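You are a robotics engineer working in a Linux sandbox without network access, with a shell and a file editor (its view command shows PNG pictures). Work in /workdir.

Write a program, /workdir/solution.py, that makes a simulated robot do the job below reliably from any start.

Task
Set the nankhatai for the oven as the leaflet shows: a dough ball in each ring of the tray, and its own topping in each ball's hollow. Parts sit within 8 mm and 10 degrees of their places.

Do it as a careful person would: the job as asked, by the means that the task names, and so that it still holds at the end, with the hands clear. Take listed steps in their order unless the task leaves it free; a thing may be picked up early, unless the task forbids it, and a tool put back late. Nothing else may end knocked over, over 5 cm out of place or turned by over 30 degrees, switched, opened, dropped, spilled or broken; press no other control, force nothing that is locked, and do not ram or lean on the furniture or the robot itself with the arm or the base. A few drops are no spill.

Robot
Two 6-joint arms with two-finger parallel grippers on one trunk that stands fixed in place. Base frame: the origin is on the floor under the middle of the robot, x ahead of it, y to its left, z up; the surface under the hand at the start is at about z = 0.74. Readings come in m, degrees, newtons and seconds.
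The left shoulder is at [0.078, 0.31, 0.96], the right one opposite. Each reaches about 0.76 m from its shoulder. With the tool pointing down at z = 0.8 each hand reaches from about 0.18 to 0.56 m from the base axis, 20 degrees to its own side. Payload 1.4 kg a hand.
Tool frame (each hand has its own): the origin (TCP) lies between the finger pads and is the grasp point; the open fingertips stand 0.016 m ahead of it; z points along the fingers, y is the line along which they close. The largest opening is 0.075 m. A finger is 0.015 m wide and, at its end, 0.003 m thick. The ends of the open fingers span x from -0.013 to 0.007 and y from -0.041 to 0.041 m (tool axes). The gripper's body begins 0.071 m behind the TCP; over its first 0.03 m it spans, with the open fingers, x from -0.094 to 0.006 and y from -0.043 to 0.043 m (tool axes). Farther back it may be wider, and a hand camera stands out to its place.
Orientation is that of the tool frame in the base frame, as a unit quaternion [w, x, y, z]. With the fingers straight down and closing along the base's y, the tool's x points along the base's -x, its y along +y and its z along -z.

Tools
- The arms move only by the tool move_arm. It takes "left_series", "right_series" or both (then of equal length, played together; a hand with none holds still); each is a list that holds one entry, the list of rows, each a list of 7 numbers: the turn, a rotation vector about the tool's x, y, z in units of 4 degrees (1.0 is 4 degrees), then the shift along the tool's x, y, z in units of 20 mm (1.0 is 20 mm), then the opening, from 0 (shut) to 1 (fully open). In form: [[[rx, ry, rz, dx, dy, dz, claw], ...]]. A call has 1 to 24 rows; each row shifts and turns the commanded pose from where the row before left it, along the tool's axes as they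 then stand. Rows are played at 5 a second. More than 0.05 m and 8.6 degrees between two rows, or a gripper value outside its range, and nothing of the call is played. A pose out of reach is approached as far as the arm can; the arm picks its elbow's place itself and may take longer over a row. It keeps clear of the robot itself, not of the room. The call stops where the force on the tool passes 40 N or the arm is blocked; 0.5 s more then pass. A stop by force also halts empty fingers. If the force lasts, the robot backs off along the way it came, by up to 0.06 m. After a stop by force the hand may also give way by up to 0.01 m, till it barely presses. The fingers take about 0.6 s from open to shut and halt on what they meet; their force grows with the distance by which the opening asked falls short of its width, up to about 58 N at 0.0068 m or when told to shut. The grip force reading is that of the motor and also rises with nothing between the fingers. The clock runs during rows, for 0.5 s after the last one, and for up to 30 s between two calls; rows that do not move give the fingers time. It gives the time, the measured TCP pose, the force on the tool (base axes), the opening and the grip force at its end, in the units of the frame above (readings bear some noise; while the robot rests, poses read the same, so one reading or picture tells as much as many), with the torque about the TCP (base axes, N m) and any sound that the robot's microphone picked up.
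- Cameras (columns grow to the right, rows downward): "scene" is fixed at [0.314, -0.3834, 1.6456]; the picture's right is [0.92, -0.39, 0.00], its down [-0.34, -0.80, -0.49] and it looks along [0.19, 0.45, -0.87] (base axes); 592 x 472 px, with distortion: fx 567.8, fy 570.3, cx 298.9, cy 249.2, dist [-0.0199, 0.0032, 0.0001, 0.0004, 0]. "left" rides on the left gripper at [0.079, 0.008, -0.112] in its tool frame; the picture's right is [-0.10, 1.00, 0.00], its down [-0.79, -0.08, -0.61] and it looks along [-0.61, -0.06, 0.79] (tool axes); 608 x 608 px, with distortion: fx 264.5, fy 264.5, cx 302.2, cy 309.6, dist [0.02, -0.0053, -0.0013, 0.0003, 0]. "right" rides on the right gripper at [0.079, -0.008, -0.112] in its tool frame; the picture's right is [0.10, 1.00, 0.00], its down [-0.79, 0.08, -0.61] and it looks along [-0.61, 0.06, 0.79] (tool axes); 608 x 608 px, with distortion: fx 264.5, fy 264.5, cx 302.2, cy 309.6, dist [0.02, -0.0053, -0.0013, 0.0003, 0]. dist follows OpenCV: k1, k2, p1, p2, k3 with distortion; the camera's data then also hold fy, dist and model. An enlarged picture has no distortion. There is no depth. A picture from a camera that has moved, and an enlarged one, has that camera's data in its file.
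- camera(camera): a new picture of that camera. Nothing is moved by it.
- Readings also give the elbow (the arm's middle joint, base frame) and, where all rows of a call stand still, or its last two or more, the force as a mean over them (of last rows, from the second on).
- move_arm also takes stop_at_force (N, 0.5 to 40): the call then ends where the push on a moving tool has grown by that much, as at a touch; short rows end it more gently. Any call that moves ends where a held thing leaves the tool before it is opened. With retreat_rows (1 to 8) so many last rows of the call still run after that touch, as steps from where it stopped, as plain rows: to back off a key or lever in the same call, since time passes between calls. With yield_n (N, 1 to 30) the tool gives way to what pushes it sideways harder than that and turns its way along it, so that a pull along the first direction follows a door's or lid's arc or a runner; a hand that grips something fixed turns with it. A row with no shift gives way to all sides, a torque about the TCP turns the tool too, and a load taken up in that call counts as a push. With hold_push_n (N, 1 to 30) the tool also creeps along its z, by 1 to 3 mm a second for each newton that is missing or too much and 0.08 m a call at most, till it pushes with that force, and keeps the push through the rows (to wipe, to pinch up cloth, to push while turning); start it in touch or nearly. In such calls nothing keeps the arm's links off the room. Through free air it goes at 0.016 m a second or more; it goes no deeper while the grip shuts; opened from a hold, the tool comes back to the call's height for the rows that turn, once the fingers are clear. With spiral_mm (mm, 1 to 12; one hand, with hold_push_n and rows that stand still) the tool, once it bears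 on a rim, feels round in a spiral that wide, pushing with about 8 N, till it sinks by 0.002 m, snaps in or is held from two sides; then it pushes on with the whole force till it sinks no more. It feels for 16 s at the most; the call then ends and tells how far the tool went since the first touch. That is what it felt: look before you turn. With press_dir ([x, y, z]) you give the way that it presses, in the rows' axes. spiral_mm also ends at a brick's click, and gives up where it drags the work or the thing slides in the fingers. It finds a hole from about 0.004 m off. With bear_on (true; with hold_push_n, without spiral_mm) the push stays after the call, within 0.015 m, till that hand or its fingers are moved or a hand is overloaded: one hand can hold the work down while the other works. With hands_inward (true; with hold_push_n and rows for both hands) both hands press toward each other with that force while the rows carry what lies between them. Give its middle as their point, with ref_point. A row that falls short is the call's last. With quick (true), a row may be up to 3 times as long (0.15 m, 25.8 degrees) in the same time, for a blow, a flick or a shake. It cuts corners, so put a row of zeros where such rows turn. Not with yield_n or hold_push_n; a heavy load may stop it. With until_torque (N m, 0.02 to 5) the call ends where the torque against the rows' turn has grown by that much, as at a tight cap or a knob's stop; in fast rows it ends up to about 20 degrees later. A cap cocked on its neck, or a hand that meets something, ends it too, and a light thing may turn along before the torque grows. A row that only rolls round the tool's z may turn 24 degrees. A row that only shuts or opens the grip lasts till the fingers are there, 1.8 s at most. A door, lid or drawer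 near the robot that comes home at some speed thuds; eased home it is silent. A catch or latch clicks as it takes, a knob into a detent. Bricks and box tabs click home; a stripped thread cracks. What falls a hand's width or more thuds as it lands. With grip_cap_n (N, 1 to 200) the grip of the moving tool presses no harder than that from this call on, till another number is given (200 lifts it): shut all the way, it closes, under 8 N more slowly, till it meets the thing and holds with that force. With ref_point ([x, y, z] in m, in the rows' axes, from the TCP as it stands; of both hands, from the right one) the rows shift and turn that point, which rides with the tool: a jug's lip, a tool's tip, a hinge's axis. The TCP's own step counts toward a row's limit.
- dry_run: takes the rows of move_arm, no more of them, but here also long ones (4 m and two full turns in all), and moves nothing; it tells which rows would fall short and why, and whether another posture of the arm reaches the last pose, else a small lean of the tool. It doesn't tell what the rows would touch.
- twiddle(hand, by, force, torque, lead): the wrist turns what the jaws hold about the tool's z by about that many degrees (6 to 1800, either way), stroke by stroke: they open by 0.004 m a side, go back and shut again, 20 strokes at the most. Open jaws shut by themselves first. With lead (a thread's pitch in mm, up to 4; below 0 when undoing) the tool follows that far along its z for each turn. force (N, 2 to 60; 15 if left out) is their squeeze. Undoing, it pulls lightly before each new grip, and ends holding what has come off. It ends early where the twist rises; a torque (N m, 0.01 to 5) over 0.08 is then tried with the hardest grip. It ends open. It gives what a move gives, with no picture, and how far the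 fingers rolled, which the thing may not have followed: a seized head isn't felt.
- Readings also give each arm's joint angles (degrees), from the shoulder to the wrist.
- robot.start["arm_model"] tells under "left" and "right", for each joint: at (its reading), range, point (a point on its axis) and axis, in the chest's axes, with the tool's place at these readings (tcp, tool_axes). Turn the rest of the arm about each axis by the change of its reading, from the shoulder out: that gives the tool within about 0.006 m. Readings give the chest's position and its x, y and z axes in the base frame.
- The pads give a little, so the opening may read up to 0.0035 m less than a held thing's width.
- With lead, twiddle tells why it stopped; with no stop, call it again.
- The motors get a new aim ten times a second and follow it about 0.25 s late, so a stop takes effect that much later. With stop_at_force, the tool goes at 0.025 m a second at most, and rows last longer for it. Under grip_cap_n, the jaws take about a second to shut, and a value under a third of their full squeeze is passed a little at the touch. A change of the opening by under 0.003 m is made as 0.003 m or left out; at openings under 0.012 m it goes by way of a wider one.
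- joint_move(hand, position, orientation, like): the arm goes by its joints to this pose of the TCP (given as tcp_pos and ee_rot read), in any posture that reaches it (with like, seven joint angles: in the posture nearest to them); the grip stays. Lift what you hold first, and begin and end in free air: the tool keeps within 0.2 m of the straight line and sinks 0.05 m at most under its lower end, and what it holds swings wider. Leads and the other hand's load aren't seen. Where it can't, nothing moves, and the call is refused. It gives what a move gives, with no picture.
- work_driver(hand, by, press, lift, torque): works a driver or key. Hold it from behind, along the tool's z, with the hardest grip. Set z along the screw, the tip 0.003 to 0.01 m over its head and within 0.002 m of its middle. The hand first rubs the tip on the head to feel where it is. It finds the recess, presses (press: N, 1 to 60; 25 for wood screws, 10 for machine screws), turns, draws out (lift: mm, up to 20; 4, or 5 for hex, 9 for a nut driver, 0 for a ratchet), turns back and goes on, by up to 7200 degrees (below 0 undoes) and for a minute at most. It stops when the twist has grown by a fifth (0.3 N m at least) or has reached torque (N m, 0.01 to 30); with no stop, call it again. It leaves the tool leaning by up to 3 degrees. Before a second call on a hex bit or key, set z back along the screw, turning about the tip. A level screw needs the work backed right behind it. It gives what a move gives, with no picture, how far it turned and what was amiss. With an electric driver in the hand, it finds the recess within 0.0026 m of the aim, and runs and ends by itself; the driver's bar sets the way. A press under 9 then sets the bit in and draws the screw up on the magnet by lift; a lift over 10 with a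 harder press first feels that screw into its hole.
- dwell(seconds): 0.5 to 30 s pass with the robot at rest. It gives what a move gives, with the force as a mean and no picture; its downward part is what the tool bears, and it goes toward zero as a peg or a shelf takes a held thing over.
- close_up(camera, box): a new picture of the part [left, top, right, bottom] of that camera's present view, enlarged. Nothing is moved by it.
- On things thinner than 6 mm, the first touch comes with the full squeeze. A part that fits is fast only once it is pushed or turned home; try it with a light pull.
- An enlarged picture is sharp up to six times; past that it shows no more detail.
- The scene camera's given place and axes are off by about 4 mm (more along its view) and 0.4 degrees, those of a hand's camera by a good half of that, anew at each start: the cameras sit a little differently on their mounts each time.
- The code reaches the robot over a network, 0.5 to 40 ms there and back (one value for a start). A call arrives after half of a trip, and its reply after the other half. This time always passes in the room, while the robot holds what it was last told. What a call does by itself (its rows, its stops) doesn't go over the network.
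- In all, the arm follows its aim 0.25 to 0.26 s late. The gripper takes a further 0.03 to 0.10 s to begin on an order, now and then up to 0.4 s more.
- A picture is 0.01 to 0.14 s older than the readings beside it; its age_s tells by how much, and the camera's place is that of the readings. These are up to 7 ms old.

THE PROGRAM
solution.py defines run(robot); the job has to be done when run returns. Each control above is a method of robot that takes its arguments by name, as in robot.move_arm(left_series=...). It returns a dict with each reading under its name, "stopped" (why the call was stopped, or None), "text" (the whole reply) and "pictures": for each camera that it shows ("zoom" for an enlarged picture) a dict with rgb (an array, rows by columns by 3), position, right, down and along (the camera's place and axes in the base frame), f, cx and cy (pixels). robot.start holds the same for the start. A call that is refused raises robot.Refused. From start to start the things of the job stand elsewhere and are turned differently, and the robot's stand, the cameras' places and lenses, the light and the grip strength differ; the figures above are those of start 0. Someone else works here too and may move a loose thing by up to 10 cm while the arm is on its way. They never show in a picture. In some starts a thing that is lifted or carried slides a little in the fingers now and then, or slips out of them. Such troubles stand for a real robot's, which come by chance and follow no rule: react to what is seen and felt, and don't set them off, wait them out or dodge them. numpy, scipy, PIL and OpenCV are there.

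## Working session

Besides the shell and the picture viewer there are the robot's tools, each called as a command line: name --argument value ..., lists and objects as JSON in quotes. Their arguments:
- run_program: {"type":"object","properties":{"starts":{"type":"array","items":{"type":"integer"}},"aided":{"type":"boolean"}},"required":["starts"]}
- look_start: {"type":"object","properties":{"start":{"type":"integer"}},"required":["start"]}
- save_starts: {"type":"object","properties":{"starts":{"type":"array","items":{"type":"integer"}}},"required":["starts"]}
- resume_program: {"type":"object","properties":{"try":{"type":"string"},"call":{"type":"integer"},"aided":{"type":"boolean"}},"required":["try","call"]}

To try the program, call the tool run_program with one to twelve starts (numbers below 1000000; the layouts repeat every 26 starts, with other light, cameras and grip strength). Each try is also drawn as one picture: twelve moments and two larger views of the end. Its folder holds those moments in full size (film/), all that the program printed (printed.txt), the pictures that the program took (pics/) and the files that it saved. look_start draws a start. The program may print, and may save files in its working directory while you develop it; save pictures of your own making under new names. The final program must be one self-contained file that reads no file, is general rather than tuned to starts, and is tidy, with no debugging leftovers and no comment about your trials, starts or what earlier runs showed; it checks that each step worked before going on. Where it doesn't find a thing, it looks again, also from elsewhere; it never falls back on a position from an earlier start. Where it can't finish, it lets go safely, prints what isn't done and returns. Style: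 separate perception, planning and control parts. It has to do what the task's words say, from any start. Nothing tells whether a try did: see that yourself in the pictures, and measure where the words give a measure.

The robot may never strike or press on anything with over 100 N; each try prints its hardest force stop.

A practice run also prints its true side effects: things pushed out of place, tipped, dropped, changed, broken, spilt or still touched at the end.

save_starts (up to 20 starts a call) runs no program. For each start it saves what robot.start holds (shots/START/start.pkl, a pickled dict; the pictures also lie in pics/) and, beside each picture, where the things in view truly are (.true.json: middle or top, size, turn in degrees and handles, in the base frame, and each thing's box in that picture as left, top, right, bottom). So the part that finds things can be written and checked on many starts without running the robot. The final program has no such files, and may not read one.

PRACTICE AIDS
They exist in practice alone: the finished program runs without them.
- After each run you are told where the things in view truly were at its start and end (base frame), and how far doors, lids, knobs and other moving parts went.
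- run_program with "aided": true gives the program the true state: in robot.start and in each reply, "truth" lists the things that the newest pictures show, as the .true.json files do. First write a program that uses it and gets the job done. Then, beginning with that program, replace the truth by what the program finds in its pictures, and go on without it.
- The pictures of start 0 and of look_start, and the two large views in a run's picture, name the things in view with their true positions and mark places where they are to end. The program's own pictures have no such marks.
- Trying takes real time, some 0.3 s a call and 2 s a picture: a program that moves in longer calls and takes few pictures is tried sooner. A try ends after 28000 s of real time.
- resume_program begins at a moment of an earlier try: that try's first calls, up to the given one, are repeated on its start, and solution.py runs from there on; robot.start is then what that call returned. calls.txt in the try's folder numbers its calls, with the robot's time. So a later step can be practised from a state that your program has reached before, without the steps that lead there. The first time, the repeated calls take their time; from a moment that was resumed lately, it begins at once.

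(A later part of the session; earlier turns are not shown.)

```bash
cd /workdir; cat src/f_plan.py src/f_plan2.py
```

```text
# ======================================================================================
# Planning
# ======================================================================================

# A finger's outline in the tool's x and z, from the camera side round its end to the far side.
FINGER_OUTLINE = MM * np.array([
    [7, -60], [7, -40], [7, -25], [7, -12], [7, -4], [7, 2], [7, 6], [7, 10], [6.5, 13], [5.5, 16], [2.7, 16],
    [0, 16], [-2.7, 16], [-5.5, 16], [-8, 13.7], [-10.5, 11.3], [-13, 9], [-15.5, 5.5], [-18, 2], [-22, -5],
    [-24.5, -9.5], [-27, -14], [-30.5, -20], [-34, -26], [-38.5, -34], [-43, -42], [-54, -60]])
HAND_BODY = np.vstack([
    np.column_stack(combinations([-0.094], np.linspace(-0.045, 0.045, 5), [-0.052])),
    np.column_stack(combinations(np.linspace(-0.094, 0.006, 6), np.linspace(-0.045, 0.045, 5), [-0.071])),
    np.column_stack(combinations([-0.1, 0.012], [-0.05, 0.0, 0.05], [-0.105])),
    np.column_stack(combinations([0.03, 0.06, 0.08, 0.1], [-0.024, 0.0, 0.024], [-0.1])),
    np.column_stack(combinations([0.1], [-0.024, 0.0, 0.024], [-0.125])),
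    np.column_stack(combinations([-0.11, 0.02], [-0.065, 0.065], [-0.19]))])
GLIMPSE_CLEARANCE, TRAVEL_CLEARANCE = 16 * MM, 12 * MM


def finger_points(*openings):
    """Points on both faces of both fingers at these openings (numbers or arrays), in the tool's frame."""
    x, z = FINGER_OUTLINE.T
    thickness = np.interp(z, MM * np.array([-70, 0, 16]), MM * np.array([8, 5.5, 3]))
    faces = [side * (np.asarray(opening)[..., None] / 2 + face * thickness)
             for opening in openings for side in (-1, 1) for face in (0, 1)]
    return np.concatenate([np.stack(np.broadcast_arrays(x, y, z), -1) for y in faces], -2)


def hand_points(opening, load=NO_LOAD):
    return np.vstack([finger_points(opening), HAND_BODY, load])


def in_workspace(poses):
    """Whether the hand stays clear of the trunk, of the leaflet behind the tray and of what lies beside the table."""
    x, y, z = np.moveaxis(apply(poses, HAND_BODY), -1, 0)
    return ((x < MOST_X - 5 * MM + 0.25 * (z - TABLE_Z)) & (x > LEAST_X) & (y > -0.46)).all(-1)


def travel_effort(model, joints, poses):
    return abs(model.joints_for(poses) - joints).max(-1)


def viewpoints(model, target, distances, terrain, rng, load=NO_LOAD, count=5000):
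    """Poses that the arm can safely take with a target in plain view of its camera."""
    azimuth = bearing(target - model.foot)
    rotations = hand_rotation(azimuth + DEG * np.clip(rng.normal(0, 50, count), -105, 105),
                              DEG * rng.uniform(-28, 44, count), DEG * rng.uniform(-15, 15, count))
    rays = turn(1, -DEG * rng.uniform(2, 36, count)) @ turn(0, DEG * rng.normal(0, 15, count)) @ UP
    seen = model.mount[:3, 3] + rays * rng.uniform(*distances, (count, 1))
    poses = frame(rotations, target - (rotations @ seen[..., None])[..., 0])
    poses = poses[(model.reach_margin(poses) > 4 * DEG) & in_workspace(poses)]
    return poses[terrain.clearance(poses, hand_points(OPEN, load), 15 * MM) > GLIMPSE_CLEARANCE]


def share_in_sight(model, poses, centre, radius, opening=OPEN, load=NO_LOAD):
    """The share of a level circle that the camera sees from each pose."""
    spokes = heading(np.linspace(0, 2 * np.pi, 16, endpoint=False))
    circle = centre + radius * np.vstack([spokes, spokes[::2] / 2])
    return in_sight(model.mount, apply(inverse(poses), circle), opening, load).mean(-1)


def plan_overview(model, joints, centre, radius, terrain, rng, opening=OPEN, load=NO_LOAD):
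    """A pose from which the camera looks down on a patch of the table, or None."""
    poses = viewpoints(model, centre, (max(0.15, 1.4 * radius), 0.45), terrain, rng, load)
    if not len(poses):
        return None
    way = apply(poses, model.mount[:3, 3]) - centre
    merit = (6 * share_in_sight(model, poses, centre, radius, opening, load) + 2 * unit(way)[:, 2] - 2 * length(way)
             - 0.15 * travel_effort(model, joints, poses))
    return poses[merit.argmax()]


def plan_close_look(model, joints, part, earlier, world, rng):
    """A pose for a close look at a part, from another side than the earlier directions, or None."""
    target = part.centre
    poses = viewpoints(model, target, (0.12, 0.27), world.terrain(), rng)
    eyes = apply(poses, model.mount[:3, 3])
    good = (share_in_sight(model, poses, target, 0.028) == 1) & world.terrain(part).is_visible(part, eyes)
    if not good.any():
        return None
    poses, way = poses[good], eyes[good] - target
    if earlier:
        novelty = np.minimum(np.arccos(np.clip(unit(way) @ np.array(earlier).T, -1, 1)).min(1), 60 * DEG)
    else:
        novelty = np.minimum(np.arcsin(unit(way)[:, 2]), 70 * DEG)
    return poses[(novelty - 2.5 * length(way) - 0.2 * travel_effort(model, joints, poses)).argmax()]


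def plan_calibration_view(model, joints, tray, terrain, rng, count=6000):
    """A working posture unlike those sighted so far from which the camera sees most of the rings, or None."""
    tips = np.column_stack([rng.uniform(0.27, 0.64, count), -model.sign * rng.uniform(-0.15, 0.55, count),
                            rng.uniform(0.81, 0.88, count) + (0.04 if len(model.sightings) < 2 else 0)])
    rotations = hand_rotation(bearing(tips - model.foot) + DEG * np.clip(rng.normal(0, 50, count), -100, 100),
                              DEG * rng.uniform(-25, 42, count), DEG * rng.uniform(-12, 12, count))
    poses = frame(rotations, tips - rotations @ FINGERTIP)
    poses = poses[(model.reach_margin(poses) > DEG * (20 if len(model.sightings) < 3 else 6)) & in_workspace(poses)]
    poses = poses[terrain.clearance(poses, hand_points(OPEN), 15 * MM) > GLIMPSE_CLEARANCE]
    rings = apply(tray, RINGS)
    way = apply(poses, model.mount[:3, 3])[:, None] - rings
    sharp = way[..., 2] / length(way) ** 2 > 1.25
    seen = (in_sight(model.mount, apply(inverse(poses), rings)) & sharp).sum(1)
    poses = poses[seen >= min(seen.max(initial=0), 8 if len(model.sightings) < 2 else 5)]
    if not len(poses):
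        return None
    done = np.array([sighting[0] for sighting in model.sightings] or [joints])
    novelty = length((model.joints_for(poses)[:, None] - done) * [2, 1, 1, 1, 1, 0.5]).min(1)
    return poses[(np.minimum(novelty, 1.5) - 0.15 * travel_effort(model, joints, poses)).argmax()]


def eased(steps):
    """Shares of a way, from the first step to the last, that start and end gently."""
    share = np.arange(1, steps + 1) / steps
    return 0.3 * share + 0.7 * share * share * (3 - 2 * share)


def plan_travel(model, start, goal, terrain, points, detour):
    """Joints along a way between two poses that keeps `points` of the tool's frame off the terrain and the trunk."""
    first, last = model.joints_for(start), model.joints_for(goal)
    extent = difference(start, goal)
    strides = length(extent[:3]) / 0.026, length(extent[3:]) / (5 * DEG), abs(last - first).max() / (5.5 * DEG)
    steps = int(np.ceil(max(2, *strides)))
    poses = model.tool_pose(first + (last - first) * eased(steps)[:, None], 0.0)
    nearest = apply(poses, HAND_BODY)[..., 0].min(1)
    needs = np.zeros((steps, 3))
    needs[:, 0] = min(LEAST_X, nearest[0], nearest[-1]) - nearest + 0.03 * detour
    needs[:, 2] = TRAVEL_CLEARANCE - terrain.clearance(poses, points, 15 * MM) + 0.03 * detour
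    apart = abs(np.arange(steps)[:, None] - np.arange(steps))
    offsets = np.maximum((needs - 5 * MM * np.maximum(apart - 1, 0)[..., None]).max(1), 0)
    return model.joints_for(np.concatenate([shifted(poses, offsets), goal[None]]))


def plan_glide(model, start, goal, play, stride=6 * MM):
    """Joints along the straight way between two poses."""
    extent = difference(start, goal)
    steps = int(np.ceil(max(1, length(extent[:3]) / stride, length(extent[3:]) / (2 * DEG))))
    return model.joints_for(np.array([nudged(start, share * extent) for share in eased(steps)]), play)


# ---- Taking a part and setting it down ----------------------------------------------
# Choices are compared by their risk: a sum of penalties for everything that leaves little room for error.

TIP_CLEARANCE, DROP = 1.2 * MM, 0.8 * MM        # how far fingers and a part that is let go stay over what is below
RELEASE_GAP = 3.5 * MM      # by how much each finger opens to let go
PITCHES = (-46 * DEG, 51 * DEG)
# Between which points of the tool's frame a part's middle may lie: as a rule, and where room is short.
PAD_MIDDLE, PAD_WHOLE = MM * np.array([[[-4, 0, 9], [3, 0, 12]], [[-8, 0, 8], [6.5, 0, 14]]])
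MOST_TWIST = 60 * DEG
STEP_RISK = 0.25            # of every further move
MOST_RISK = 2.0             # of a grasp


@dataclass
class Grasps:
    """Ways to pinch one part; indexing gives some of them, or one."""

    holds: np.ndarray       # the tool's pose in the part's frame
    widths: np.ndarray
    openings: np.ndarray    # with which the fingers come down
    risks: np.ndarray

    def __getitem__(self, index):
        return Grasps(self.holds[index], self.widths[index], self.openings[index], self.risks[index])

    def __len__(self):
        return len(self.risks)


@dataclass
class Move:
    """One arm takes a part with a grasp and lets it go over a setting, the pose in which it meets its support."""

    side: str
    grasp: Grasps
    setting: np.ndarray
    release: np.ndarray     # the tool's pose
    risk: float
    ring: int = None        # if the setting is the part's final place


def pad_depth(points):
    """How far points of the tool's frame lie inside the outline of the fingers."""
    hull = cv2.convexHull((FINGER_OUTLINE / MM).astype(np.float32))[:, 0] * MM
    inward = unit(np.roll(hull, -1, 0) - hull)[:, ::-1] * [-1, 1]
    return (points[..., [0, 2]] @ inward.T - (hull * inward).sum(1)).min(-1)


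def closing_room(tools, widths, gaps, terrain):
    """How far the fingers may sink and still close freely; a ledge that they could catch on counts as higher."""
    sweep = [apply(tools, finger_points(widths + share * gaps)) for share in (2, 1, 0)]
    floors = np.array([terrain.height(points, MM) for points in sweep])
    floors += np.clip(floors - floors[0], 0, TIP_CLEARANCE)
    return (np.array(sweep)[..., 2] - floors).min((0, 2))


def reach_risk(model, poses):
    """Infinite out of reach; high where the stretched arm lands less surely, or the camera gets a flat view."""
    margin, elbow = model.reach_margin(poses), model.backward(poses)[..., 2]
    risk = (0.4 * np.exp((LEAST_ELBOW - elbow) / (12 * DEG)) + 0.1 * np.exp(-abs(margin) / (3 * DEG))
            + np.where(poses[..., 2, 0] < 0, 0.2, 0.1) * poses[..., 2, 0] ** 2)
    return np.where(margin > 0, risk, np.inf)


def room_risk(poses, fingers, terrain):
    """Infinite where the hand would touch something, and high where it comes close."""
    body, crowding = terrain.clearance(poses, HAND_BODY, 12 * MM), -terrain.clearance(poses, fingers, 4 * MM)
    risk = 0.2 * np.exp(-np.maximum(body, 0) / (4 * MM)) + 0.15 * np.clip(crowding / (5 * MM), 0, 1)
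    return np.where((body > 2 * MM) & in_workspace(poses), risk, np.inf)


def propose_grasps(shape, pose, others, rng, count=8000, grip_axes=None, pad=PAD_MIDDLE):
    """Ways to pinch a part that lies at a pose on the terrain `others`, whichever arm may reach them."""
    axes, slacks, axis_risks = map(np.array, zip(*(grip_axes or shape.grip_axes)))
    choice, off = rng.integers(len(axes), size=count), rng.normal(0, 0.5, (count, 3)) * rng.random((count, 1)) ** 2
    lines = (pose[:3, :3] @ spin(off * slacks[choice, None]) @ axes[choice, :, None])[..., 0]
    lines = lines * rng.choice([-1, 1], (count, 1))
    choice, off, lines = (each[abs(lines[:, 2]) < 0.75] for each in (choice, off, lines))
    count = len(choice)
    rotations = hand_rotation(bearing(lines) - np.pi / 2, rng.uniform(*PITCHES, count), np.arcsin(lines[:, 2]))

    reach = np.stack([-axes, axes], 1) @ shape.corners.T
    touch = np.exp((reach - reach.max(-1, keepdims=True)) / (0.2 * MM))
    contacts = touch @ shape.corners / touch.sum(-1, keepdims=True)
    skews = length(np.cross(unit(contacts[:, 1] - contacts[:, 0]), axes))[choice]
    contacts, widths = apply(pose, contacts)[choice], reach.max(-1).sum(1)[choice]
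    gaps = rng.choice([3, 4.5, 6, 6, 9], count) * MM
    pads = rng.uniform(*pad, (count, 3))
    tools = frame(rotations, contacts.mean(1) - (rotations @ pads[..., None])[..., 0])

    whole, fingers = Terrain(others.heights), finger_points(widths + 2 * gaps)
    whole.add(apply(pose, shape.skin))
    room = np.minimum(whole.clearance(tools, fingers, 1.5 * MM), closing_room(tools, widths, gaps, others))
    tools = shifted(tools, np.maximum(TIP_CLEARANCE - room, 0)[:, None] * UP)
    depth = pad_depth(apply(inverse(tools), contacts)).min(1)
    risks = (axis_risks[choice] + 2 * skews ** 2 + 0.3 * length(off) ** 2 + 0.5 * lines[:, 2] ** 2
             + 0.4 * np.exp(-gaps / (3 * MM)) + 0.5 * np.exp(-np.maximum(depth, -5 * MM) / (1.5 * MM))
             + room_risk(tools, fingers, others))
    return Grasps(inverse(pose) @ tools, widths, widths + 2 * gaps, risks)[risks < MOST_RISK]


def within_reach(model, grasps, pose, most=900):
    """Those grasps that an arm reaches when the part lies at this pose."""
    risks = grasps.risks + reach_risk(model, pose @ grasps.holds)
    return replace(grasps, risks=risks)[np.nonzero(risks < MOST_RISK)[0][:most]]


def rate_releases(model, shape, terrain, grasps, settings, extra, most=4000):
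    """For pairs of grasp and setting: the tool's poses for letting go, and the risks of taking and letting go."""
    tools = settings @ grasps.holds
    risks = grasps.risks + extra + reach_risk(model, tools) + 0.3 * tools[:, 2, 1] ** 2
    risks[tools[:, 2, 2] > -np.cos(55 * DEG)] = np.inf
    order = np.argsort(risks)
    risks[order[most:]] = np.inf
    best = order[:most][np.isfinite(risks[order[:most]])]
    fingers = finger_points(grasps.widths[best], grasps.widths[best] + 2 * RELEASE_GAP)
    lift = np.maximum(TIP_CLEARANCE - terrain.clearance(tools[best], fingers, MM),
                      DROP - terrain.clearance(settings[best], shape.dots))
    tools[best] = shifted(tools[best], lift[:, None] * UP)
    risks[best] += np.where(lift < 7.5 * MM, 0.2 * (lift / (4 * MM)) ** 2, np.inf)
    risks[best] += room_risk(tools[best], fingers, terrain)
    return tools, risks


def best_move(model, shape, terrain, grasps, settings, extra):
    """The least risky of some pairs of grasp and setting, or None."""
    tools, risks = rate_releases(model, shape, terrain, grasps, settings, extra)
    if not np.isfinite(risks).any():
        return None
    best = risks.argmin()
    return Move(model.side, grasps[best], settings[best], tools[best], risks[best])


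def least_risky(moves):
    return min((move for move in moves if move), key=lambda move: move.risk, default=None)


def variants(setting, spins, leans, rng):
    """A setting under several turns about the vertical and with slight leans, and what those leans add to the risk."""
    lean = rng.normal(0, 4 * DEG, (leans, len(spins), 3)) * [1, 1, 0] * (np.arange(leans) > 0)[:, None, None]
    rotations = (spin(lean) @ turn(2, spins) @ setting[:3, :3]).reshape(-1, 3, 3)
    return frame(rotations, setting[:3, 3]), 0.1 * (length(lean).ravel() / (5 * DEG)) ** 2


def place_variants(shape, place, rng):
    return variants(place, *((np.arange(24) * np.pi / 12, 2) if shape.is_round else (np.zeros(1), 12)), rng)


def pairs(grasps, settings, extra):
    """Every grasp with every setting."""
    first, second = combinations(np.arange(len(grasps)), np.arange(len(settings)))
    return grasps[first], settings[second], extra[second]


def best_move_of_any(models, part, terrain, grasps, settings, extra):
    """The least risky move of a part by any arm, with any of some grasps, to any of some settings. Or None."""
    choices = [(model, pairs(within_reach(model, grasps, part.pose), settings, extra)) for model in models]
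    return least_risky(best_move(model, part.shape, terrain, *choice) for model, choice in choices)


def plan_placing(model, shape, grasps, places, terrain, rng):
    """The best move straight to one of the final places, or None."""
    moves = []
    for ring, place in places.items():
        move = best_move(model, shape, terrain, *pairs(grasps, *place_variants(shape, place, rng)))
        if move:
            move.ring = ring
            moves.append(move)
    return least_risky(moves)


def onward_risks(models, shape, settings, places, terrain, rng):
    """For upright settings on open ground: the least risk with which some arm takes the part on to a final place."""
    risks = np.full(len(settings), 3.0)
    flat = Terrain(TABLE_Z)
    upright = frame(position=[0.4, 0.0, TABLE_Z + shape.height / 2])
    grasps = propose_grasps(shape, upright, flat, rng, 2000)
    for model in models:
        best = np.full(len(grasps), np.inf)
        for place in places.values():
            finals = (place[None], np.zeros(1)) if shape.is_round else place_variants(shape, place, rng)
            rated = rate_releases(model, shape, terrain, *pairs(grasps, *finals))[1]
            best = np.minimum(best, rated.reshape(len(grasps), -1).min(1))
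        chosen = np.argsort(best + 0.2 * rng.random(len(best)))[:120]
        risks = np.minimum(risks, (best[chosen] + reach_risk(model, settings[:, None] @ grasps.holds[chosen])).min(1))
    return risks


def plan_relay(model, shape, grasps, settings, onward, terrain, rng):
    """The best move to one of some upright settings, each with the risk of going on from there; or None."""
    chosen = grasps[np.argsort(grasps.risks + 0.3 * rng.random(len(grasps)))[:250]]
    return best_move(model, shape, terrain, *pairs(chosen, settings, onward + STEP_RISK))


@cache
def resting_tilts(shape):
    """Directions in a part's frame, and the tilt at which it is likely to rest when let go with each pointing up."""
    count = 2500
    ups = turn(2, 2.39996 * np.arange(count)) @ turn(1, np.arccos(np.linspace(1, -1, count))) @ UP
    nearest = cKDTree(ups).query(ups, 19)[1]
    heights = -(ups @ (shape.corners - shape.centre_of_mass).T).min(1)
    lower = nearest[np.arange(count), heights[nearest[:, :7]].argmin(1)]
    for _ in range(6):
        lower = lower[lower]
    return ups, np.arccos(ups[lower, 2])[nearest].mean(1)


def plan_righting(model, shape, grasps, spots, terrain, rng, count=30000):
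    """The move to a free spot after which a part lies as nearly upright as one grasp allows, or None."""
    if not len(grasps) or not len(spots):
        return None
    held, spots = grasps[rng.integers(len(grasps), size=count)], spots[rng.integers(len(spots), size=count)]
    yaws = rng.uniform(-np.pi, np.pi, count)
    hands = hand_rotation(yaws, rng.uniform(*PITCHES, count), rng.normal(0, 10 * DEG, count))
    rotations = hands @ inverse(held.holds)[:, :3, :3]
    settings = frame(rotations, spots - (rotations[:, 2] @ shape.corners.T).min(1)[:, None] * UP)
    ups, tilts = resting_tilts(shape)
    left = 0.8 * tilts[cKDTree(ups).query(rotations[:, 2])[1]] + 0.2 * tilt(settings)
    # A part that is not upright yet should lie where the hand can take it again at either end of its swing.
    swings = hand_rotation(yaws[:, None], np.array(PITCHES) * 0.9)
    stuck = (model.reach_margin(frame(swings, spots[:, None] - swings @ FINGERTIP)) < 0).any(1) & (left > 25 * DEG)
    return best_move(model, shape, terrain, held, settings, left / (30 * DEG) + 0.4 * stuck + 2 * STEP_RISK + 1)


def plan_move(models, world, part, places, rng):
    """The next move for a part: to one of its places, or else to a spot from which it gets there better. Or None."""
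    shape, terrain, spots = part.shape, world.terrain(part), world.free_spots(part)
    proposed = propose_grasps(shape, part.pose, terrain, rng)
    options = [(model, within_reach(model, proposed, part.pose)) for model in models]
    options = [(model, grasps) for model, grasps in options if len(grasps)]
    move = least_risky(plan_placing(model, shape, grasps, places, terrain, rng) for model, grasps in options)
    if not len(spots) or (move and move.risk < 2.5 * STEP_RISK):
        return move
    near = spots[np.argsort(length(spots - part.centre) + 0.3 * rng.random(len(spots)))[:14]]
    settings = frame(turn(2, np.arange(24)[:, None] * np.pi / 12), near + shape.height / 2 * UP).reshape(-1, 4, 4)
    onward = onward_risks(models, shape, settings, places, terrain, rng) if places else np.zeros(len(settings))
    relays = [plan_relay(model, shape, grasps, settings, onward, terrain, rng) for model, grasps in options]
    move = least_risky([move] + relays)
    if move and tilt(part.pose) < 15 * DEG:
        return move
    return least_risky([move] + [plan_righting(model, shape, grasps, spots, terrain, rng) for model, grasps in options])


def plan_freeing(models, world, part, rng):
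    """A short move that takes a hemmed-in part to open ground as it lies, pinched along any level line. Or None."""
    shape, terrain, spots = part.shape, world.terrain(part), world.free_spots(part)
    if not len(spots) or world.is_open(part.centre[None], part)[0]:
        return None
    lines = heading(np.linspace(0, np.pi, 36, endpoint=False)) @ part.pose[:3, :3]
    axes = [(line, 0.0, max(risk * (axis @ line) ** 8 for axis, _, risk in shape.grip_axes)) for line in lines]
    proposed = propose_grasps(shape, part.pose, terrain, rng, 20000, axes, PAD_WHOLE)
    near = spots[np.argsort(length(spots - part.centre))[:6]] - (shape.corners @ part.pose[2, :3]).min() * UP
    settings = frame(turn(2, DEG * np.array([[-25], [0], [25]])) @ part.pose[:3, :3], near).reshape(-1, 4, 4)
    extra = 2 * length(settings[:, :3, 3] - part.centre)
    return best_move_of_any(models, part, terrain, proposed, settings, extra)


def plan_twist(models, world, ball, nut, angle, rng):
    """The move that turns a ball where it lies, with a nut on it, by as much of an angle as an arm can. Or None."""
    terrain, shares = world.terrain(ball, nut), np.array([1, 0.75, 0.5, 0.3])
    proposed = propose_grasps(BALL, ball.pose, terrain, rng)
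    settings = frame(turn(2, np.clip(angle, -MOST_TWIST, MOST_TWIST) * shares) @ ball.pose[:3, :3], ball.centre)
    return best_move_of_any(models, ball, terrain, proposed, settings, 1 - shares)


def wanted_twist(tray, ball, nut):
    """The turn of its ball that sets a nut right, or else lays it across the row, where the hand takes it best."""
    off = bearing(tray[:3, 0]) - bearing(nut.pose[:3, 0])
    seated = tilt(nut.pose) < 6 * DEG and length((nut.centre - ball.centre)[:2]) < 5 * MM
    if seated and ROWS[ball.kind] == ROWS[nut.kind]:
        return wrap(off)
    across = wrap(off + np.pi / 2, np.pi)
    return across if abs(across) > 20 * DEG else 0.0


def adapt_move(model, world, part, move, rng):
    """A move adapted to the latest grasp and table; to a free spot if its aim no longer works. Or None."""
    shape, terrain, held = part.shape, world.terrain(), move.grasp[None]
    if move.ring is None:
        aim, spins = move.setting, DEG * np.arange(-6, 7, 3)
    else:
        aim, spins = world.open_places(part.kind).get(move.ring), np.zeros(1)
        if aim is not None and shape.is_round:
            aim, spins = frame(turn(2, bearing(move.setting[:3, 0])), aim[:3, 3]), DEG * np.arange(-180, 180, 5)
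    if aim is not None:
        settings, extra = variants(aim, spins, 30, rng)
        adapted = best_move(model, shape, terrain, *pairs(held, settings, extra + 0.2 * np.tile(abs(spins), 30)))
        if adapted:
            return replace(adapted, ring=move.ring)
    return plan_righting(model, shape, held, world.free_spots(), terrain, rng)


def hover_over(pose, terrain, points):
    """The pose raised so far that the hand can travel from or to it."""
    return shifted(pose, max(TRAVEL_CLEARANCE - terrain.clearance(pose, points, 15 * MM), 8 * MM) * UP)
```

```bash
cd /workdir; cat dev/t_pinch.py; python dev/t_pinch.py 032 | tail -60; ls dev; ls runs | tail -20
```

```text
import sys,re,glob,collections,numpy as np
rows=[]
for f in sum((glob.glob(f'/workdir/runs/{a}*/trace.txt') for a in sys.argv[1:]),[]):
    kind=w=None;held=False;prev=None
    for l in open(f):
        m=re.search(r'PLAN (\w+) \w+ w([\d.]+) gap([\d.]+)',l)
        if m: kind,w,gap=m[1],float(m[2]),float(m[3])
        m=re.search(r"FREEING \('\w+', 'w([\d.]+)",l)
        if m: w2=float(m[1])
        m=re.search(r'\[(\d+) .*opening ([\d.]+) -> ([\d.]+) calls (\d) ([\d.]+)s grip ([\d.]+)',l)
        if m and kind and 'settle' in prev and float(m[2])<w and w-float(m[2])<4: rows.append((kind if kind in('almond','cherry','pistachio') else 'ball',w,*map(float,m.groups()[1:]),f.split('/')[3],int(m[1])))
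        if 'slip stop' not in l: prev=l
g=collections.defaultdict(list)
for r in rows: g[r[0],round(r[1]/1.3)].append(r)
for k in sorted(g):
    R=g[k];print(k[0],'w%.1f'%np.mean([r[1] for r in R]),len(R),'squeeze %.1f'%np.mean([r[1]-r[2] for r in R]))
    if k[0]!='ball': print('   ',' '.join('%.1f/%.1fN%s'%(r[3]-r[1],r[6],'*%.1fs'%r[5] if r[5]>1.15 else '') for r in sorted(R,key=lambda r:r[6])[::max(1,len(R)//18)]),'| long:',[(r[7][4:],r[8],round(r[3]-r[1],1),r[5],r[6]) for r in R if r[5]>1.15 or r[6]>6][:12])
    else: print('    long:',[(r[7][4:],r[8],round(r[3]-r[1],1),r[5],r[6]) for r in R if r[5]>1.15 or r[6]>6][:12])
almond w8.9 1 squeeze 0.9
    0.1/1.1N*5.5s | long: [('start131', 585, 0.1, 5.5, 1.1)]
almond w13.8 34 squeeze 1.4
    -1.2/0.0N -1.0/0.1N -0.3/2.8N -0.5/2.9N -0.5/2.9N -0.6/2.9N -0.6/3.2N -0.5/3.3N -0.6/3.5N -0.6/3.6N -0.4/3.8N -0.6/3.8N -0.6/3.9N -0.6/4.1N -0.7/4.2N -0.5/4.3N -0.6/4.3N -0.7/4.5N -0.6/4.6N -0.7/4.7N -0.9/4.8N -0.6/4.9N -0.6/5.0N -0.6/5.2N -0.6/5.2N -0.7/5.5N -0.7/5.6N -0.9/5.7N -0.8/5.9N -0.8/6.0N -0.8/6.1N -0.8/6.2N -0.9/6.3N -0.9/6.4N | long: [('start128', 364, -0.9, 0.9, 6.4), ('start128', 416, -0.9, 0.9, 6.3), ('start138', 362, -0.8, 0.9, 6.2), ('start138', 416, -0.8, 0.9, 6.1)]
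almond w23.4 41 squeeze 1.6
    -1.3/0.0N -2.4/0.1N -1.3/3.1N -0.6/3.5N -0.7/3.6N -0.6/3.6N -0.7/3.7N -0.6/3.8N -0.7/3.9N -0.8/4.0N -0.7/4.0N -0.8/4.1N -0.7/4.1N -0.7/4.1N -0.8/4.2N -0.7/4.2N -0.9/4.4N -0.7/4.5N -0.8/4.7N -0.9/5.2N -1.0/5.8N | long: [('start147', 459, -0.7, 1.4, 3.7)]
ball w41.4 109 squeeze 3.3
    long: [('start119', 86, -3.1, 1.6, 1.1), ('start119', 116, -3.1, 1.5, 1.2), ('start119', 207, -3.1, 1.6, 0.9), ('start119', 239, -3.1, 1.6, 0.5), ('start119', 271, -3.1, 1.6, 1.4), ('start119', 327, -3.1, 1.6, 1.4), ('start137', 113, -3.3, 1.5, 1.0), ('start137', 150, -3.3, 1.4, 1.1), ('start137', 206, -3.3, 1.4, 0.9), ('start137', 235, -3.3, 1.6, 1.0), ('start137', 295, -3.3, 1.7, 1.6), ('start135', 89, -3.3, 1.7, 1.8)]
cherry w17.9 48 squeeze 0.9
    -0.6/0.0N -0.6/0.1N -0.5/0.2N -1.0/0.5N -0.8/0.7N -0.9/0.9N -0.6/1.0N -0.6/1.0N -0.7/1.0N -0.7/1.1N -0.9/1.1N -0.5/1.2N -0.4/1.4N -0.6/1.5N -0.7/1.7N -0.3/1.7N -0.5/1.7N -1.0/1.8N -0.8/1.9N -0.5/2.0N -0.7/2.1N -0.8/2.2N -0.8/2.3N -0.8/2.6N | long: []
pistachio w10.0 8 squeeze 0.7
    0.4/0.0N -0.1/0.0N*1.6s -0.7/0.6N*5.5s -0.7/2.3N -0.7/4.7N -0.8/5.0N -2.0/21.8N*1.2s -2.0/22.0N*2.0s | long: [('start143', 851, -2.0, 2.0, 22.0), ('start133', 1206, -0.1, 1.6, 0.0), ('start133', 1317, -2.0, 1.2, 21.8), ('start133', 1523, -0.7, 5.5, 0.6)]
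pistachio w11.4 54 squeeze 1.2
    -0.9/0.0N*1.5s -0.5/1.0N -0.6/1.3N -0.6/1.5N -0.8/1.7N -0.5/1.7N -0.8/1.9N -0.8/2.0N -0.8/2.2N -0.8/2.4N -0.8/2.5N -0.9/2.6N -1.0/2.8N -0.8/3.0N -1.2/3.3N -1.3/3.6N -1.1/3.9N -1.1/4.4N | long: [('start143', 723, -0.9, 1.5, 0.0)]
pistachio w20.2 52 squeeze 1.4
    -2.3/0.0N -1.3/0.0N*1.3s -2.3/0.1N -2.0/0.1N -1.3/0.1N -1.0/0.1N -0.7/0.3N -1.7/0.8N -0.6/1.2N -0.7/1.3N -0.9/1.4N -0.6/1.5N -0.6/1.6N -0.7/1.7N -0.4/1.9N -0.7/1.9N -0.7/2.0N -0.7/2.1N -0.7/2.2N -0.8/2.2N -1.0/2.3N*1.2s -1.0/2.5N -1.0/2.6N -1.0/3.0N -1.2/3.2N -1.4/3.4N | long: [('start143', 691, -1.3, 1.3, 0.0), ('start143', 911, -1.3, 1.5, 0.1), ('start133', 789, -1.0, 1.2, 2.3)]
ak.py
bench26.pkl
bench_collect.py
brief.sh
cal1.pkl
cal10.pkl
cal2.pkl
calb1.pkl
calb18.pkl
col1.py
col2.py
common.py
dark.pkl
data.py
exp1.py
exp10.py
exp11.py
exp2.py
exp3.py
exp4.py
exp5.py
exp6.py
exp7.py
exp8.py
exp9.py
exp_cap.py
exp_grip.py
exp_short.py
fails.py
fine.py
fit1.py
fit2.py
fit3.py
fit4.py
fit5.py
fit6.py
fitshape.py
fric.py
kin.py
lin.pkl
look3.py
outl.py
pnp.py
reach.py
runlog.py
show.sh
t5.py
t5b.py
t5c.py
t_bench.py
t_body.py
t_cal.py
t_cal2.py
t_cher.py
t_dark.py
t_dry.py
t_fit.py
t_fz.py
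t_grip.py
t_grips.py
t_grips2.py
t_grips3.py
t_grips4.py
t_grips5.py
t_grips6.py
t_hold.py
t_hold2.py
t_inst.py
t_moved.py
t_moves.py
t_outl.py
t_over.py
t_pinch.py
t_pitch.py
t_plan.py
t_refit.py
t_rel.py
t_rel2.py
t_rem.py
t_right.py
t_rings.py
t_short.py
t_sight.py
t_snap.py
t_spot.py
t_spot2.py
t_steps.py
t_surv.py
t_tmp.py
t_trayv.py
t_truth.py
terrain_old.txt
tips.py
tips2.py
tr_all.py
trace.py
traced.pkl
traygeo.py
util.py
v1.py
v2.py
v3.py
v4.py
v5.py
v6.py
031_start120
031_start122
031_start124
031_start126
032_start119
032_start128
032_start129
032_start131
032_start133
032_start135
032_start137
032_start138
032_start139
032_start143
032_start144
032_start147
033_start111
033_start131
033_start133
033_start143
```

```bash
cd /workdir; cat dev/exp_grip.py; ls runs | sed 's/_.*//' | uniq -c | tr '\n' ' '; grep -l "EXP" runs/*/trace.txt | head -20; grep -n "opening" runs/032_start133/trace.txt | sed -n '1,400p' | awk '{ if ($5+0 < 12.5) print }' | head -60
```

```text
PLANS = {}
def run(robot):
    global TAP
    TAP = Tap(robot)
    job = Job(TAP); sc = job.scout; sc.prepare(); w = sc.world
    key = int(round(sum(robot.start['left_tcp_pos']) * 1e4))
    todo = KEYS[min(KEYS, key=lambda k: abs(k - key))]
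    for kind, lengthwise, squeezes in todo:
        for part in sorted([p for p in w.parts if p.kind == kind], key=lambda p: -p.score):
            sc.inspect(part)
            if part not in w.parts or tilt(part.pose) > 0.2: continue
            best = None
            for arm in sc.arms.values():
                g = within_reach(arm.model, propose_grasps(part.shape, part.pose, w.terrain(part), sc.rng), part.pose)
                if lengthwise is not None: g = g[(g.widths > 0.016) == lengthwise]
                if len(g) and (best is None or g.risks.min() < best[1].risks): best = arm, g[g.risks.argmin()]
            if best is None: continue
            arm, grasp = sc.arm(best[0].side), best[1]; terrain = w.terrain()
            arm.travel(hover_over(part.pose @ grasp.holds, terrain, hand_points(grasp.openings)), terrain, grasp.openings)
            seen = sc.remeasure(arm, part)
            if seen is None or not arm.settle(seen @ grasp.holds, MM, 0.8 * MM, 1.2 * MM): arm.rise(terrain); continue
            P('EXP', kind, grasp.widths * 1000)
            def go(asked, rows=1):
                c = TAP.clock; arm.claw = float(asked / OPEN); stop = arm._send([arm.aim] * rows)
                return '%.2f/%.1fN/%.1fs%s' % (arm.opening * 1000, arm.grip_force, TAP.clock - c, '!' if stop else '')
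            for rep in range(2):
                for sq in squeezes:
                    for delta in (0.0, 0.2, 0.4, -0.2):
                        r0 = arm.opening; q = r0 + MM * round((grasp.widths - sq * MM - r0) / MM)
                        a = go(q + delta * MM); b = go(q + delta * MM, 3)
                        c = go(arm.opening + MM * round((grasp.widths + 7 * MM - arm.opening) / MM))
                        P('G %s r0 %.2f q %.2f d %.1f' % (kind, r0 * 1000, q * 1000, delta), a, b, 'open', c)
            arm.rise(terrain); break
    print('ok')
KEYS = {16719: [('cocoa', None, (2, 3, 4)), ('cherry', None, (0.6,))],
        17077: [('pistachio', False, (1, 2, 3)), ('cherry', None, (0.6,))],
        16763: [('almond', False, (1, 2)), ('almond', True, (1, 2))],
        17363: [('pistachio', True, (1, 2, 3)), ('rose', None, (3, 5))]}
      1 002       1 004       1 005       3 006       2 007       4 008       2 009       1 010       1 011       2 012       8 013       2 014       2 015       2 016       6 017       6 018       5 019       5 020       4 021       1 022       8 023       4 024       1 025      10 026       1 027       1 028       1 029      12 030      12 031      12 032       4 033 runs/024_start0/trace.txt
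runs/024_start18/trace.txt
runs/024_start2/trace.txt
runs/024_start6/trace.txt
runs/033_start111/trace.txt
runs/033_start131/trace.txt
runs/033_start133/trace.txt
runs/033_start143/trace.txt
11:[85 218s]   opening 38.1 -> 38.1 calls 1 1.7s grip 1.2
17:[97 237s]   opening 48.4 -> 48.3 calls 1 1.2s grip 0.0
32:[129 297s]   opening 38.1 -> 38.1 calls 1 1.1s grip 1.2
38:[144 323s]   opening 48.4 -> 48.3 calls 1 0.7s grip 0.1
45:[160 359s]   opening 38.1 -> 38.1 calls 1 1.7s grip 0.8
51:[171 376s]   opening 48.4 -> 48.3 calls 1 1.8s grip 0.0
58:[187 417s]   opening 38.1 -> 38.1 calls 1 1.7s grip 1.0
64:[199 432s]   opening 48.4 -> 48.3 calls 1 1.2s grip 0.0
71:[214 466s]   opening 38.1 -> 38.1 calls 1 1.6s grip 1.0
77:[227 488s]   opening 48.4 -> 48.3 calls 1 1.0s grip 0.1
84:[246 529s]   opening 38.1 -> 38.1 calls 1 1.6s grip 0.7
90:[258 551s]   opening 48.4 -> 48.0 calls 1 1.8s grip 0.0
97:[273 587s]   opening 38.1 -> 38.1 calls 1 1.1s grip 0.6
103:[287 612s]   opening 48.4 -> 48.3 calls 1 1.0s grip 0.0
110:[305 650s]   opening 38.1 -> 38.1 calls 1 1.2s grip 0.5
116:[316 666s]   opening 48.4 -> 48.3 calls 1 0.8s grip 0.1
123:[333 701s]   opening 38.1 -> 38.1 calls 1 1.7s grip 1.1
129:[345 721s]   opening 48.4 -> 48.3 calls 1 0.8s grip 0.1
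135:[361 759s]   opening 12.4 -> 13.1 calls 1 1.0s grip 5.5
140:[371 772s]   opening 20.8 -> 21.1 calls 1 0.7s grip 0.2
145:[384 804s]   opening 21.9 -> 22.7 calls 1 1.0s grip 4.1
150:[398 827s]   opening 30.4 -> 30.7 calls 1 1.0s grip 0.1
156:[419 876s]   opening 12.4 -> 13.1 calls 1 1.0s grip 4.2
161:[429 890s]   opening 20.8 -> 21.1 calls 1 0.8s grip 0.0
166:[443 920s]   opening 21.9 -> 22.7 calls 1 1.0s grip 3.7
171:[458 947s]   opening 30.4 -> 30.7 calls 1 1.3s grip 0.0
177:[475 990s]   opening 12.4 -> 13.1 calls 1 1.0s grip 4.7
182:[485 1006s]   opening 20.8 -> 21.1 calls 1 1.0s grip 0.0
187:[500 1040s]   opening 21.9 -> 22.7 calls 1 0.9s grip 3.6
192:[515 1068s]   opening 30.4 -> 30.7 calls 1 1.3s grip 0.1
198:[536 1112s]   opening 17.1 -> 17.3 calls 1 1.0s grip 2.1
203:[550 1137s]   opening 25.0 -> 25.3 calls 1 1.0s grip 0.1
209:[569 1178s]   opening 16.9 -> 17.3 calls 1 0.9s grip 1.7
214:[583 1203s]   opening 24.8 -> 25.3 calls 1 1.0s grip 0.0
220:[601 1244s]   opening 16.9 -> 17.3 calls 1 0.9s grip 1.8
225:[613 1267s]   opening 24.8 -> 25.3 calls 1 1.0s grip 0.1
231:[635 1325s]   opening 10.2 -> 10.6 calls 1 1.0s grip 2.0
236:[646 1342s]   opening 18.5 -> 18.6 calls 1 1.0s grip 0.0
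242:[664 1380s]   opening 10.2 -> 10.9 calls 1 0.9s grip 1.6
247:[674 1394s]   opening 18.5 -> 18.9 calls 1 0.9s grip 0.1
252:[686 1420s]   opening 10.2 -> 10.6 calls 1 1.0s grip 2.0
257:[701 1449s]   opening 18.5 -> 18.6 calls 1 0.9s grip 0.1
263:[721 1492s]   opening 10.2 -> 10.9 calls 1 1.0s grip 1.0
264:[722 1493s]   opening 17.4 -> 17.9 calls 1 0.7s grip 0.1
266:[723 1494s]   opening 9.2 -> 8.6 calls 1 1.3s grip 18.5
274:[734 1510s]   opening 18.5 -> 18.9 calls 1 0.9s grip 0.0
281:[754 1554s]   opening 9.6 -> 9.3 calls 1 0.9s grip 2.3
286:[767 1575s]   opening 17.4 -> 17.3 calls 1 0.7s grip 0.1
294:[789 1620s]   opening 18.9 -> 19.2 calls 1 1.2s grip 2.3
299:[801 1639s]   opening 27.2 -> 27.2 calls 1 0.7s grip 0.1
304:[817 1676s]   opening 18.9 -> 19.8 calls 1 1.0s grip 1.9
309:[830 1700s]   opening 27.2 -> 26.6 calls 1 1.0s grip 0.1
316:[850 1740s]   opening 18.9 -> 19.5 calls 1 1.0s grip 1.9
321:[861 1758s]   opening 27.2 -> 27.5 calls 1 0.9s grip 0.0
326:[875 1786s]   opening 18.9 -> 19.5 calls 1 0.9s grip 1.9
331:[888 1812s]   opening 27.2 -> 27.5 calls 1 0.7s grip 0.1
339:[906 1848s]   opening 18.9 -> 19.5 calls 1 1.0s grip 1.3
345:[915 1861s]   opening 27.2 -> 27.5 calls 1 1.0s grip 0.0
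352:[934 1903s]   opening 18.9 -> 19.8 calls 1 0.9s grip 1.5
358:[943 1916s]   opening 27.2 -> 27.5 calls 1 0.8s grip 0.0
```

```bash
cd /workdir; grep -h "^\[.*\] G \|EXP" runs/033_start133/trace.txt | cut -c1-420 | head -30; sed -n 1,5p runs/032_start133/calls.txt | cut -c1-300
```

```text
[88 221s] EXP pistachio 11.4 [642.3 -67.8 745.0] t180 yaw-118 risk 0.44
[98 234s] G shut cap 2 10.9/1.3N/1.4s 10.2/3.7N/1.5s 10.2/6.0N/1.8s 10.6/3.3N/1.6s 7.7/33.5N/2.0s
[108 248s] G shut cap 3 7.7/6.4N/1.7s 7.0/20.9N/1.6s 6.7/6.9N/2.6s 6.4/19.3N/1.6s 7.0/4.6N/1.8s
[118 262s] G shut cap 4 5.4/52.3N/1.6s 5.1/6.9N/2.2s 5.1/7.0N/2.3s 5.1/7.4N/2.1s 5.4/6.1N/1.8s
[148 300s] G pos cap 3 0.7:8.6/0.0N/1.2s 0.7:10.6/0.1N/1.6s 0.8:11.5/0.1N/1.3s 1.0:10.6/0.1N/1.2s 1.0:10.2/0.8N/2.1s 1.1:10.2/0.1N/1.5s 1.4:10.2/0.1N/2.0s 1.5:10.2/0.1N/1.6s 1.6:10.2/0.1N/0.9s 1.8:9.0/0.0N/1.8s 2.3:8.0/0.2N/1.5s 2.3:9.9/0.1N/1.1s 2.9:7.7/0.0N/1.3s 2.9:9.3/0.1N/2.3s check 5.1/6.1N/2.5s
[178 338s] G pos cap 4 0.5:14.1/1.7N/1.2s 0.7:10.9/0.0N/1.3s 0.8:10.6/0.0N/1.1s 0.8:11.5/0.0N/1.5s 1.7:8.6/0.0N/1.0s 1.7:9.0/0.1N/1.6s 2.1:7.7/0.0N/1.6s 2.3:9.3/0.1N/2.1s 2.4:8.3/0.1N/1.9s 2.5:9.0/0.0N/1.9s 2.5:7.0/0.1N/1.4s 2.6:9.0/0.0N/2.3s 2.6:8.0/0.1N/1.6s 2.6:9.3/0.1N/1.9s check 5.4/4.6N/1.6s
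[184 346s] G dent cap 6 5.1/8.6N/2.7s check 4.5/52.6N/1.6s 9.3/6.8N/1.6s
[190 354s] G dent cap 8 7.0/25.2N/1.4s check 7.0/21.5N/1.8s 6.1/46.2N/2.0s
[196 364s] G dent cap 10 5.1/12.5N/2.5s check 5.8/7.2N/2.5s 5.4/5.3N/2.3s
[202 374s] G dent cap 13 5.1/14.7N/2.1s check 5.4/5.9N/2.5s 5.1/6.7N/2.3s
[208 383s] G dent cap 16 4.8/18.7N/2.4s check 4.2/53.1N/1.6s 4.8/5.8N/2.5s
[214 392s] G dent cap 20 3.8/23.4N/2.1s check 3.5/53.0N/1.8s 4.8/6.2N/2.5s
[225 415s] EXP pistachio 11.4 [ 509.9 -286.5  745.0] t0 yaw-1 risk 0.11
[235 428s] G shut cap 2 9.0/43.1N/1.9s 8.0/17.1N/1.5s 7.7/19.8N/1.7s 7.7/23.4N/1.3s 6.4/34.6N/2.0s
[245 441s] G shut cap 3 6.7/25.0N/1.7s 7.0/20.0N/1.5s 8.0/1.9N/1.6s 5.4/48.9N/2.0s 5.1/53.1N/1.7s
[255 457s] G shut cap 4 5.8/6.1N/2.3s 4.5/53.2N/1.7s 5.4/6.3N/2.5s 5.4/7.6N/2.4s 5.4/7.5N/2.4s
[285 495s] G pos cap 3 0.5:11.5/0.0N/1.1s 0.6:11.5/0.1N/1.1s 0.8:10.2/0.0N/1.5s 1.0:9.0/0.0N/1.5s 1.0:10.6/0.1N/1.8s 1.0:9.6/0.0N/1.3s 1.3:9.9/0.0N/1.9s 1.4:9.6/0.1N/1.2s 1.5:10.2/0.2N/1.7s 1.8:8.3/0.1N/1.4s 2.1:9.6/0.0N/1.9s 2.2:9.0/0.0N/1.4s 2.4:8.0/0.1N/1.4s 3.0:8.3/0.1N/2.3s check 5.4/6.6N/2.5s
[315 533s] G pos cap 4 0.5:9.0/0.2N/1.6s 0.7:9.9/0.1N/1.1s 0.9:10.9/0.0N/1.6s 1.1:8.0/0.0N/1.4s 1.6:11.2/0.0N/1.9s 1.7:10.2/0.1N/1.6s 1.7:10.2/0.0N/1.2s 1.7:9.9/0.1N/1.4s 1.9:10.2/0.0N/1.7s 2.2:10.2/0.1N/1.4s 2.4:9.3/0.1N/2.1s 2.4:9.0/0.0N/2.1s 2.4:10.2/0.0N/1.4s 2.8:8.6/0.0N/1.6s check 5.4/6.3N/2.5s
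[321 542s] G dent cap 6 5.4/7.5N/2.5s check 5.8/4.5N/1.8s 4.5/52.8N/1.6s
[327 550s] G dent cap 8 5.1/11.5N/1.8s check 5.4/6.7N/2.7s 5.8/4.9N/1.6s
[333 560s] G dent cap 10 4.8/12.9N/2.3s check 4.2/53.4N/1.9s 5.1/6.3N/2.2s
[339 569s] G dent cap 13 4.8/13.5N/2.5s check 5.1/6.5N/2.3s 5.1/5.4N/1.6s
[345 578s] G dent cap 16 4.5/18.1N/2.3s check 5.1/7.2N/2.1s 5.1/5.2N/1.8s
[351 586s] G dent cap 20 4.5/20.6N/2.0s check 5.8/2.6N/1.6s 5.8/2.5N/2.0s
[361 605s] EXP pistachio 20.2 [ 476.2 -191.4  753.0] t0 yaw-54 risk 0.71
[371 617s] G shut cap 2 19.2/2.8N/2.0s 19.5/1.5N/1.4s 18.2/11.7N/1.8s 18.9/4.7N/1.2s 18.9/4.7N/1.8s
[381 632s] G shut cap 3 18.6/5.9N/2.5s 18.6/5.1N/1.4s 19.2/3.2N/2.0s 18.6/6.6N/1.6s 18.6/6.2N/2.5s
[391 644s] G shut cap 4 18.6/5.7N/1.8s 19.2/3.3N/1.6s 18.9/4.2N/1.7s 18.6/7.5N/1.3s 19.2/3.3N/1.5s
[421 679s] G pos cap 3 0.5:20.2/0.1N/1.1s 0.6:18.9/4.2N/1.7s 0.9:18.6/7.2N/1.1s 1.0:18.2/8.1N/1.3s 1.1:18.6/6.6N/1.5s 1.3:18.6/5.8N/1.3s 1.6:19.2/2.5N/1.2s 1.8:18.6/6.6N/1.5s! 1.9:18.6/5.5N/1.6s 1.9:18.2/7.4N/1.7s 2.3:19.2/3.3N/1.1s 2.4:18.6/6.9N/1.9s 2.4:18.2/8.3N/1.1s 2.6:18.9/3.5N/1.5s check 18.9/4.6N/1.3s
[451 714s] G pos cap 4 0.4:20.8/0.2N/1.5s 0.4:20.8/0.0N/1.1s 0.7:18.9/5.2N/1.3s 0.8:18.6/5.0N/1.1s 0.8:18.2/7.8N/1.4s 1.0:18.2/8.1N/1.2s 1.5:18.2/9.0N/1.2s 1.7:18.6/6.4N/1.2s 2.1:18.6/6.2N/1.2s 2.5:19.2/3.3N/1.4s 2.6:18.6/6.8N/1.7s 2.8:18.2/8.6N/1.8s 2.9:18.6/6.0N/1.3s 2.9:18.6/6.1N/1.3s check 18.6/5.3N/1.7s
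1 2.9 s move_arm
2 5.6 s move_arm
3 5.6 s camera
4 10.8 s move_arm
5 10.8 s camera
```

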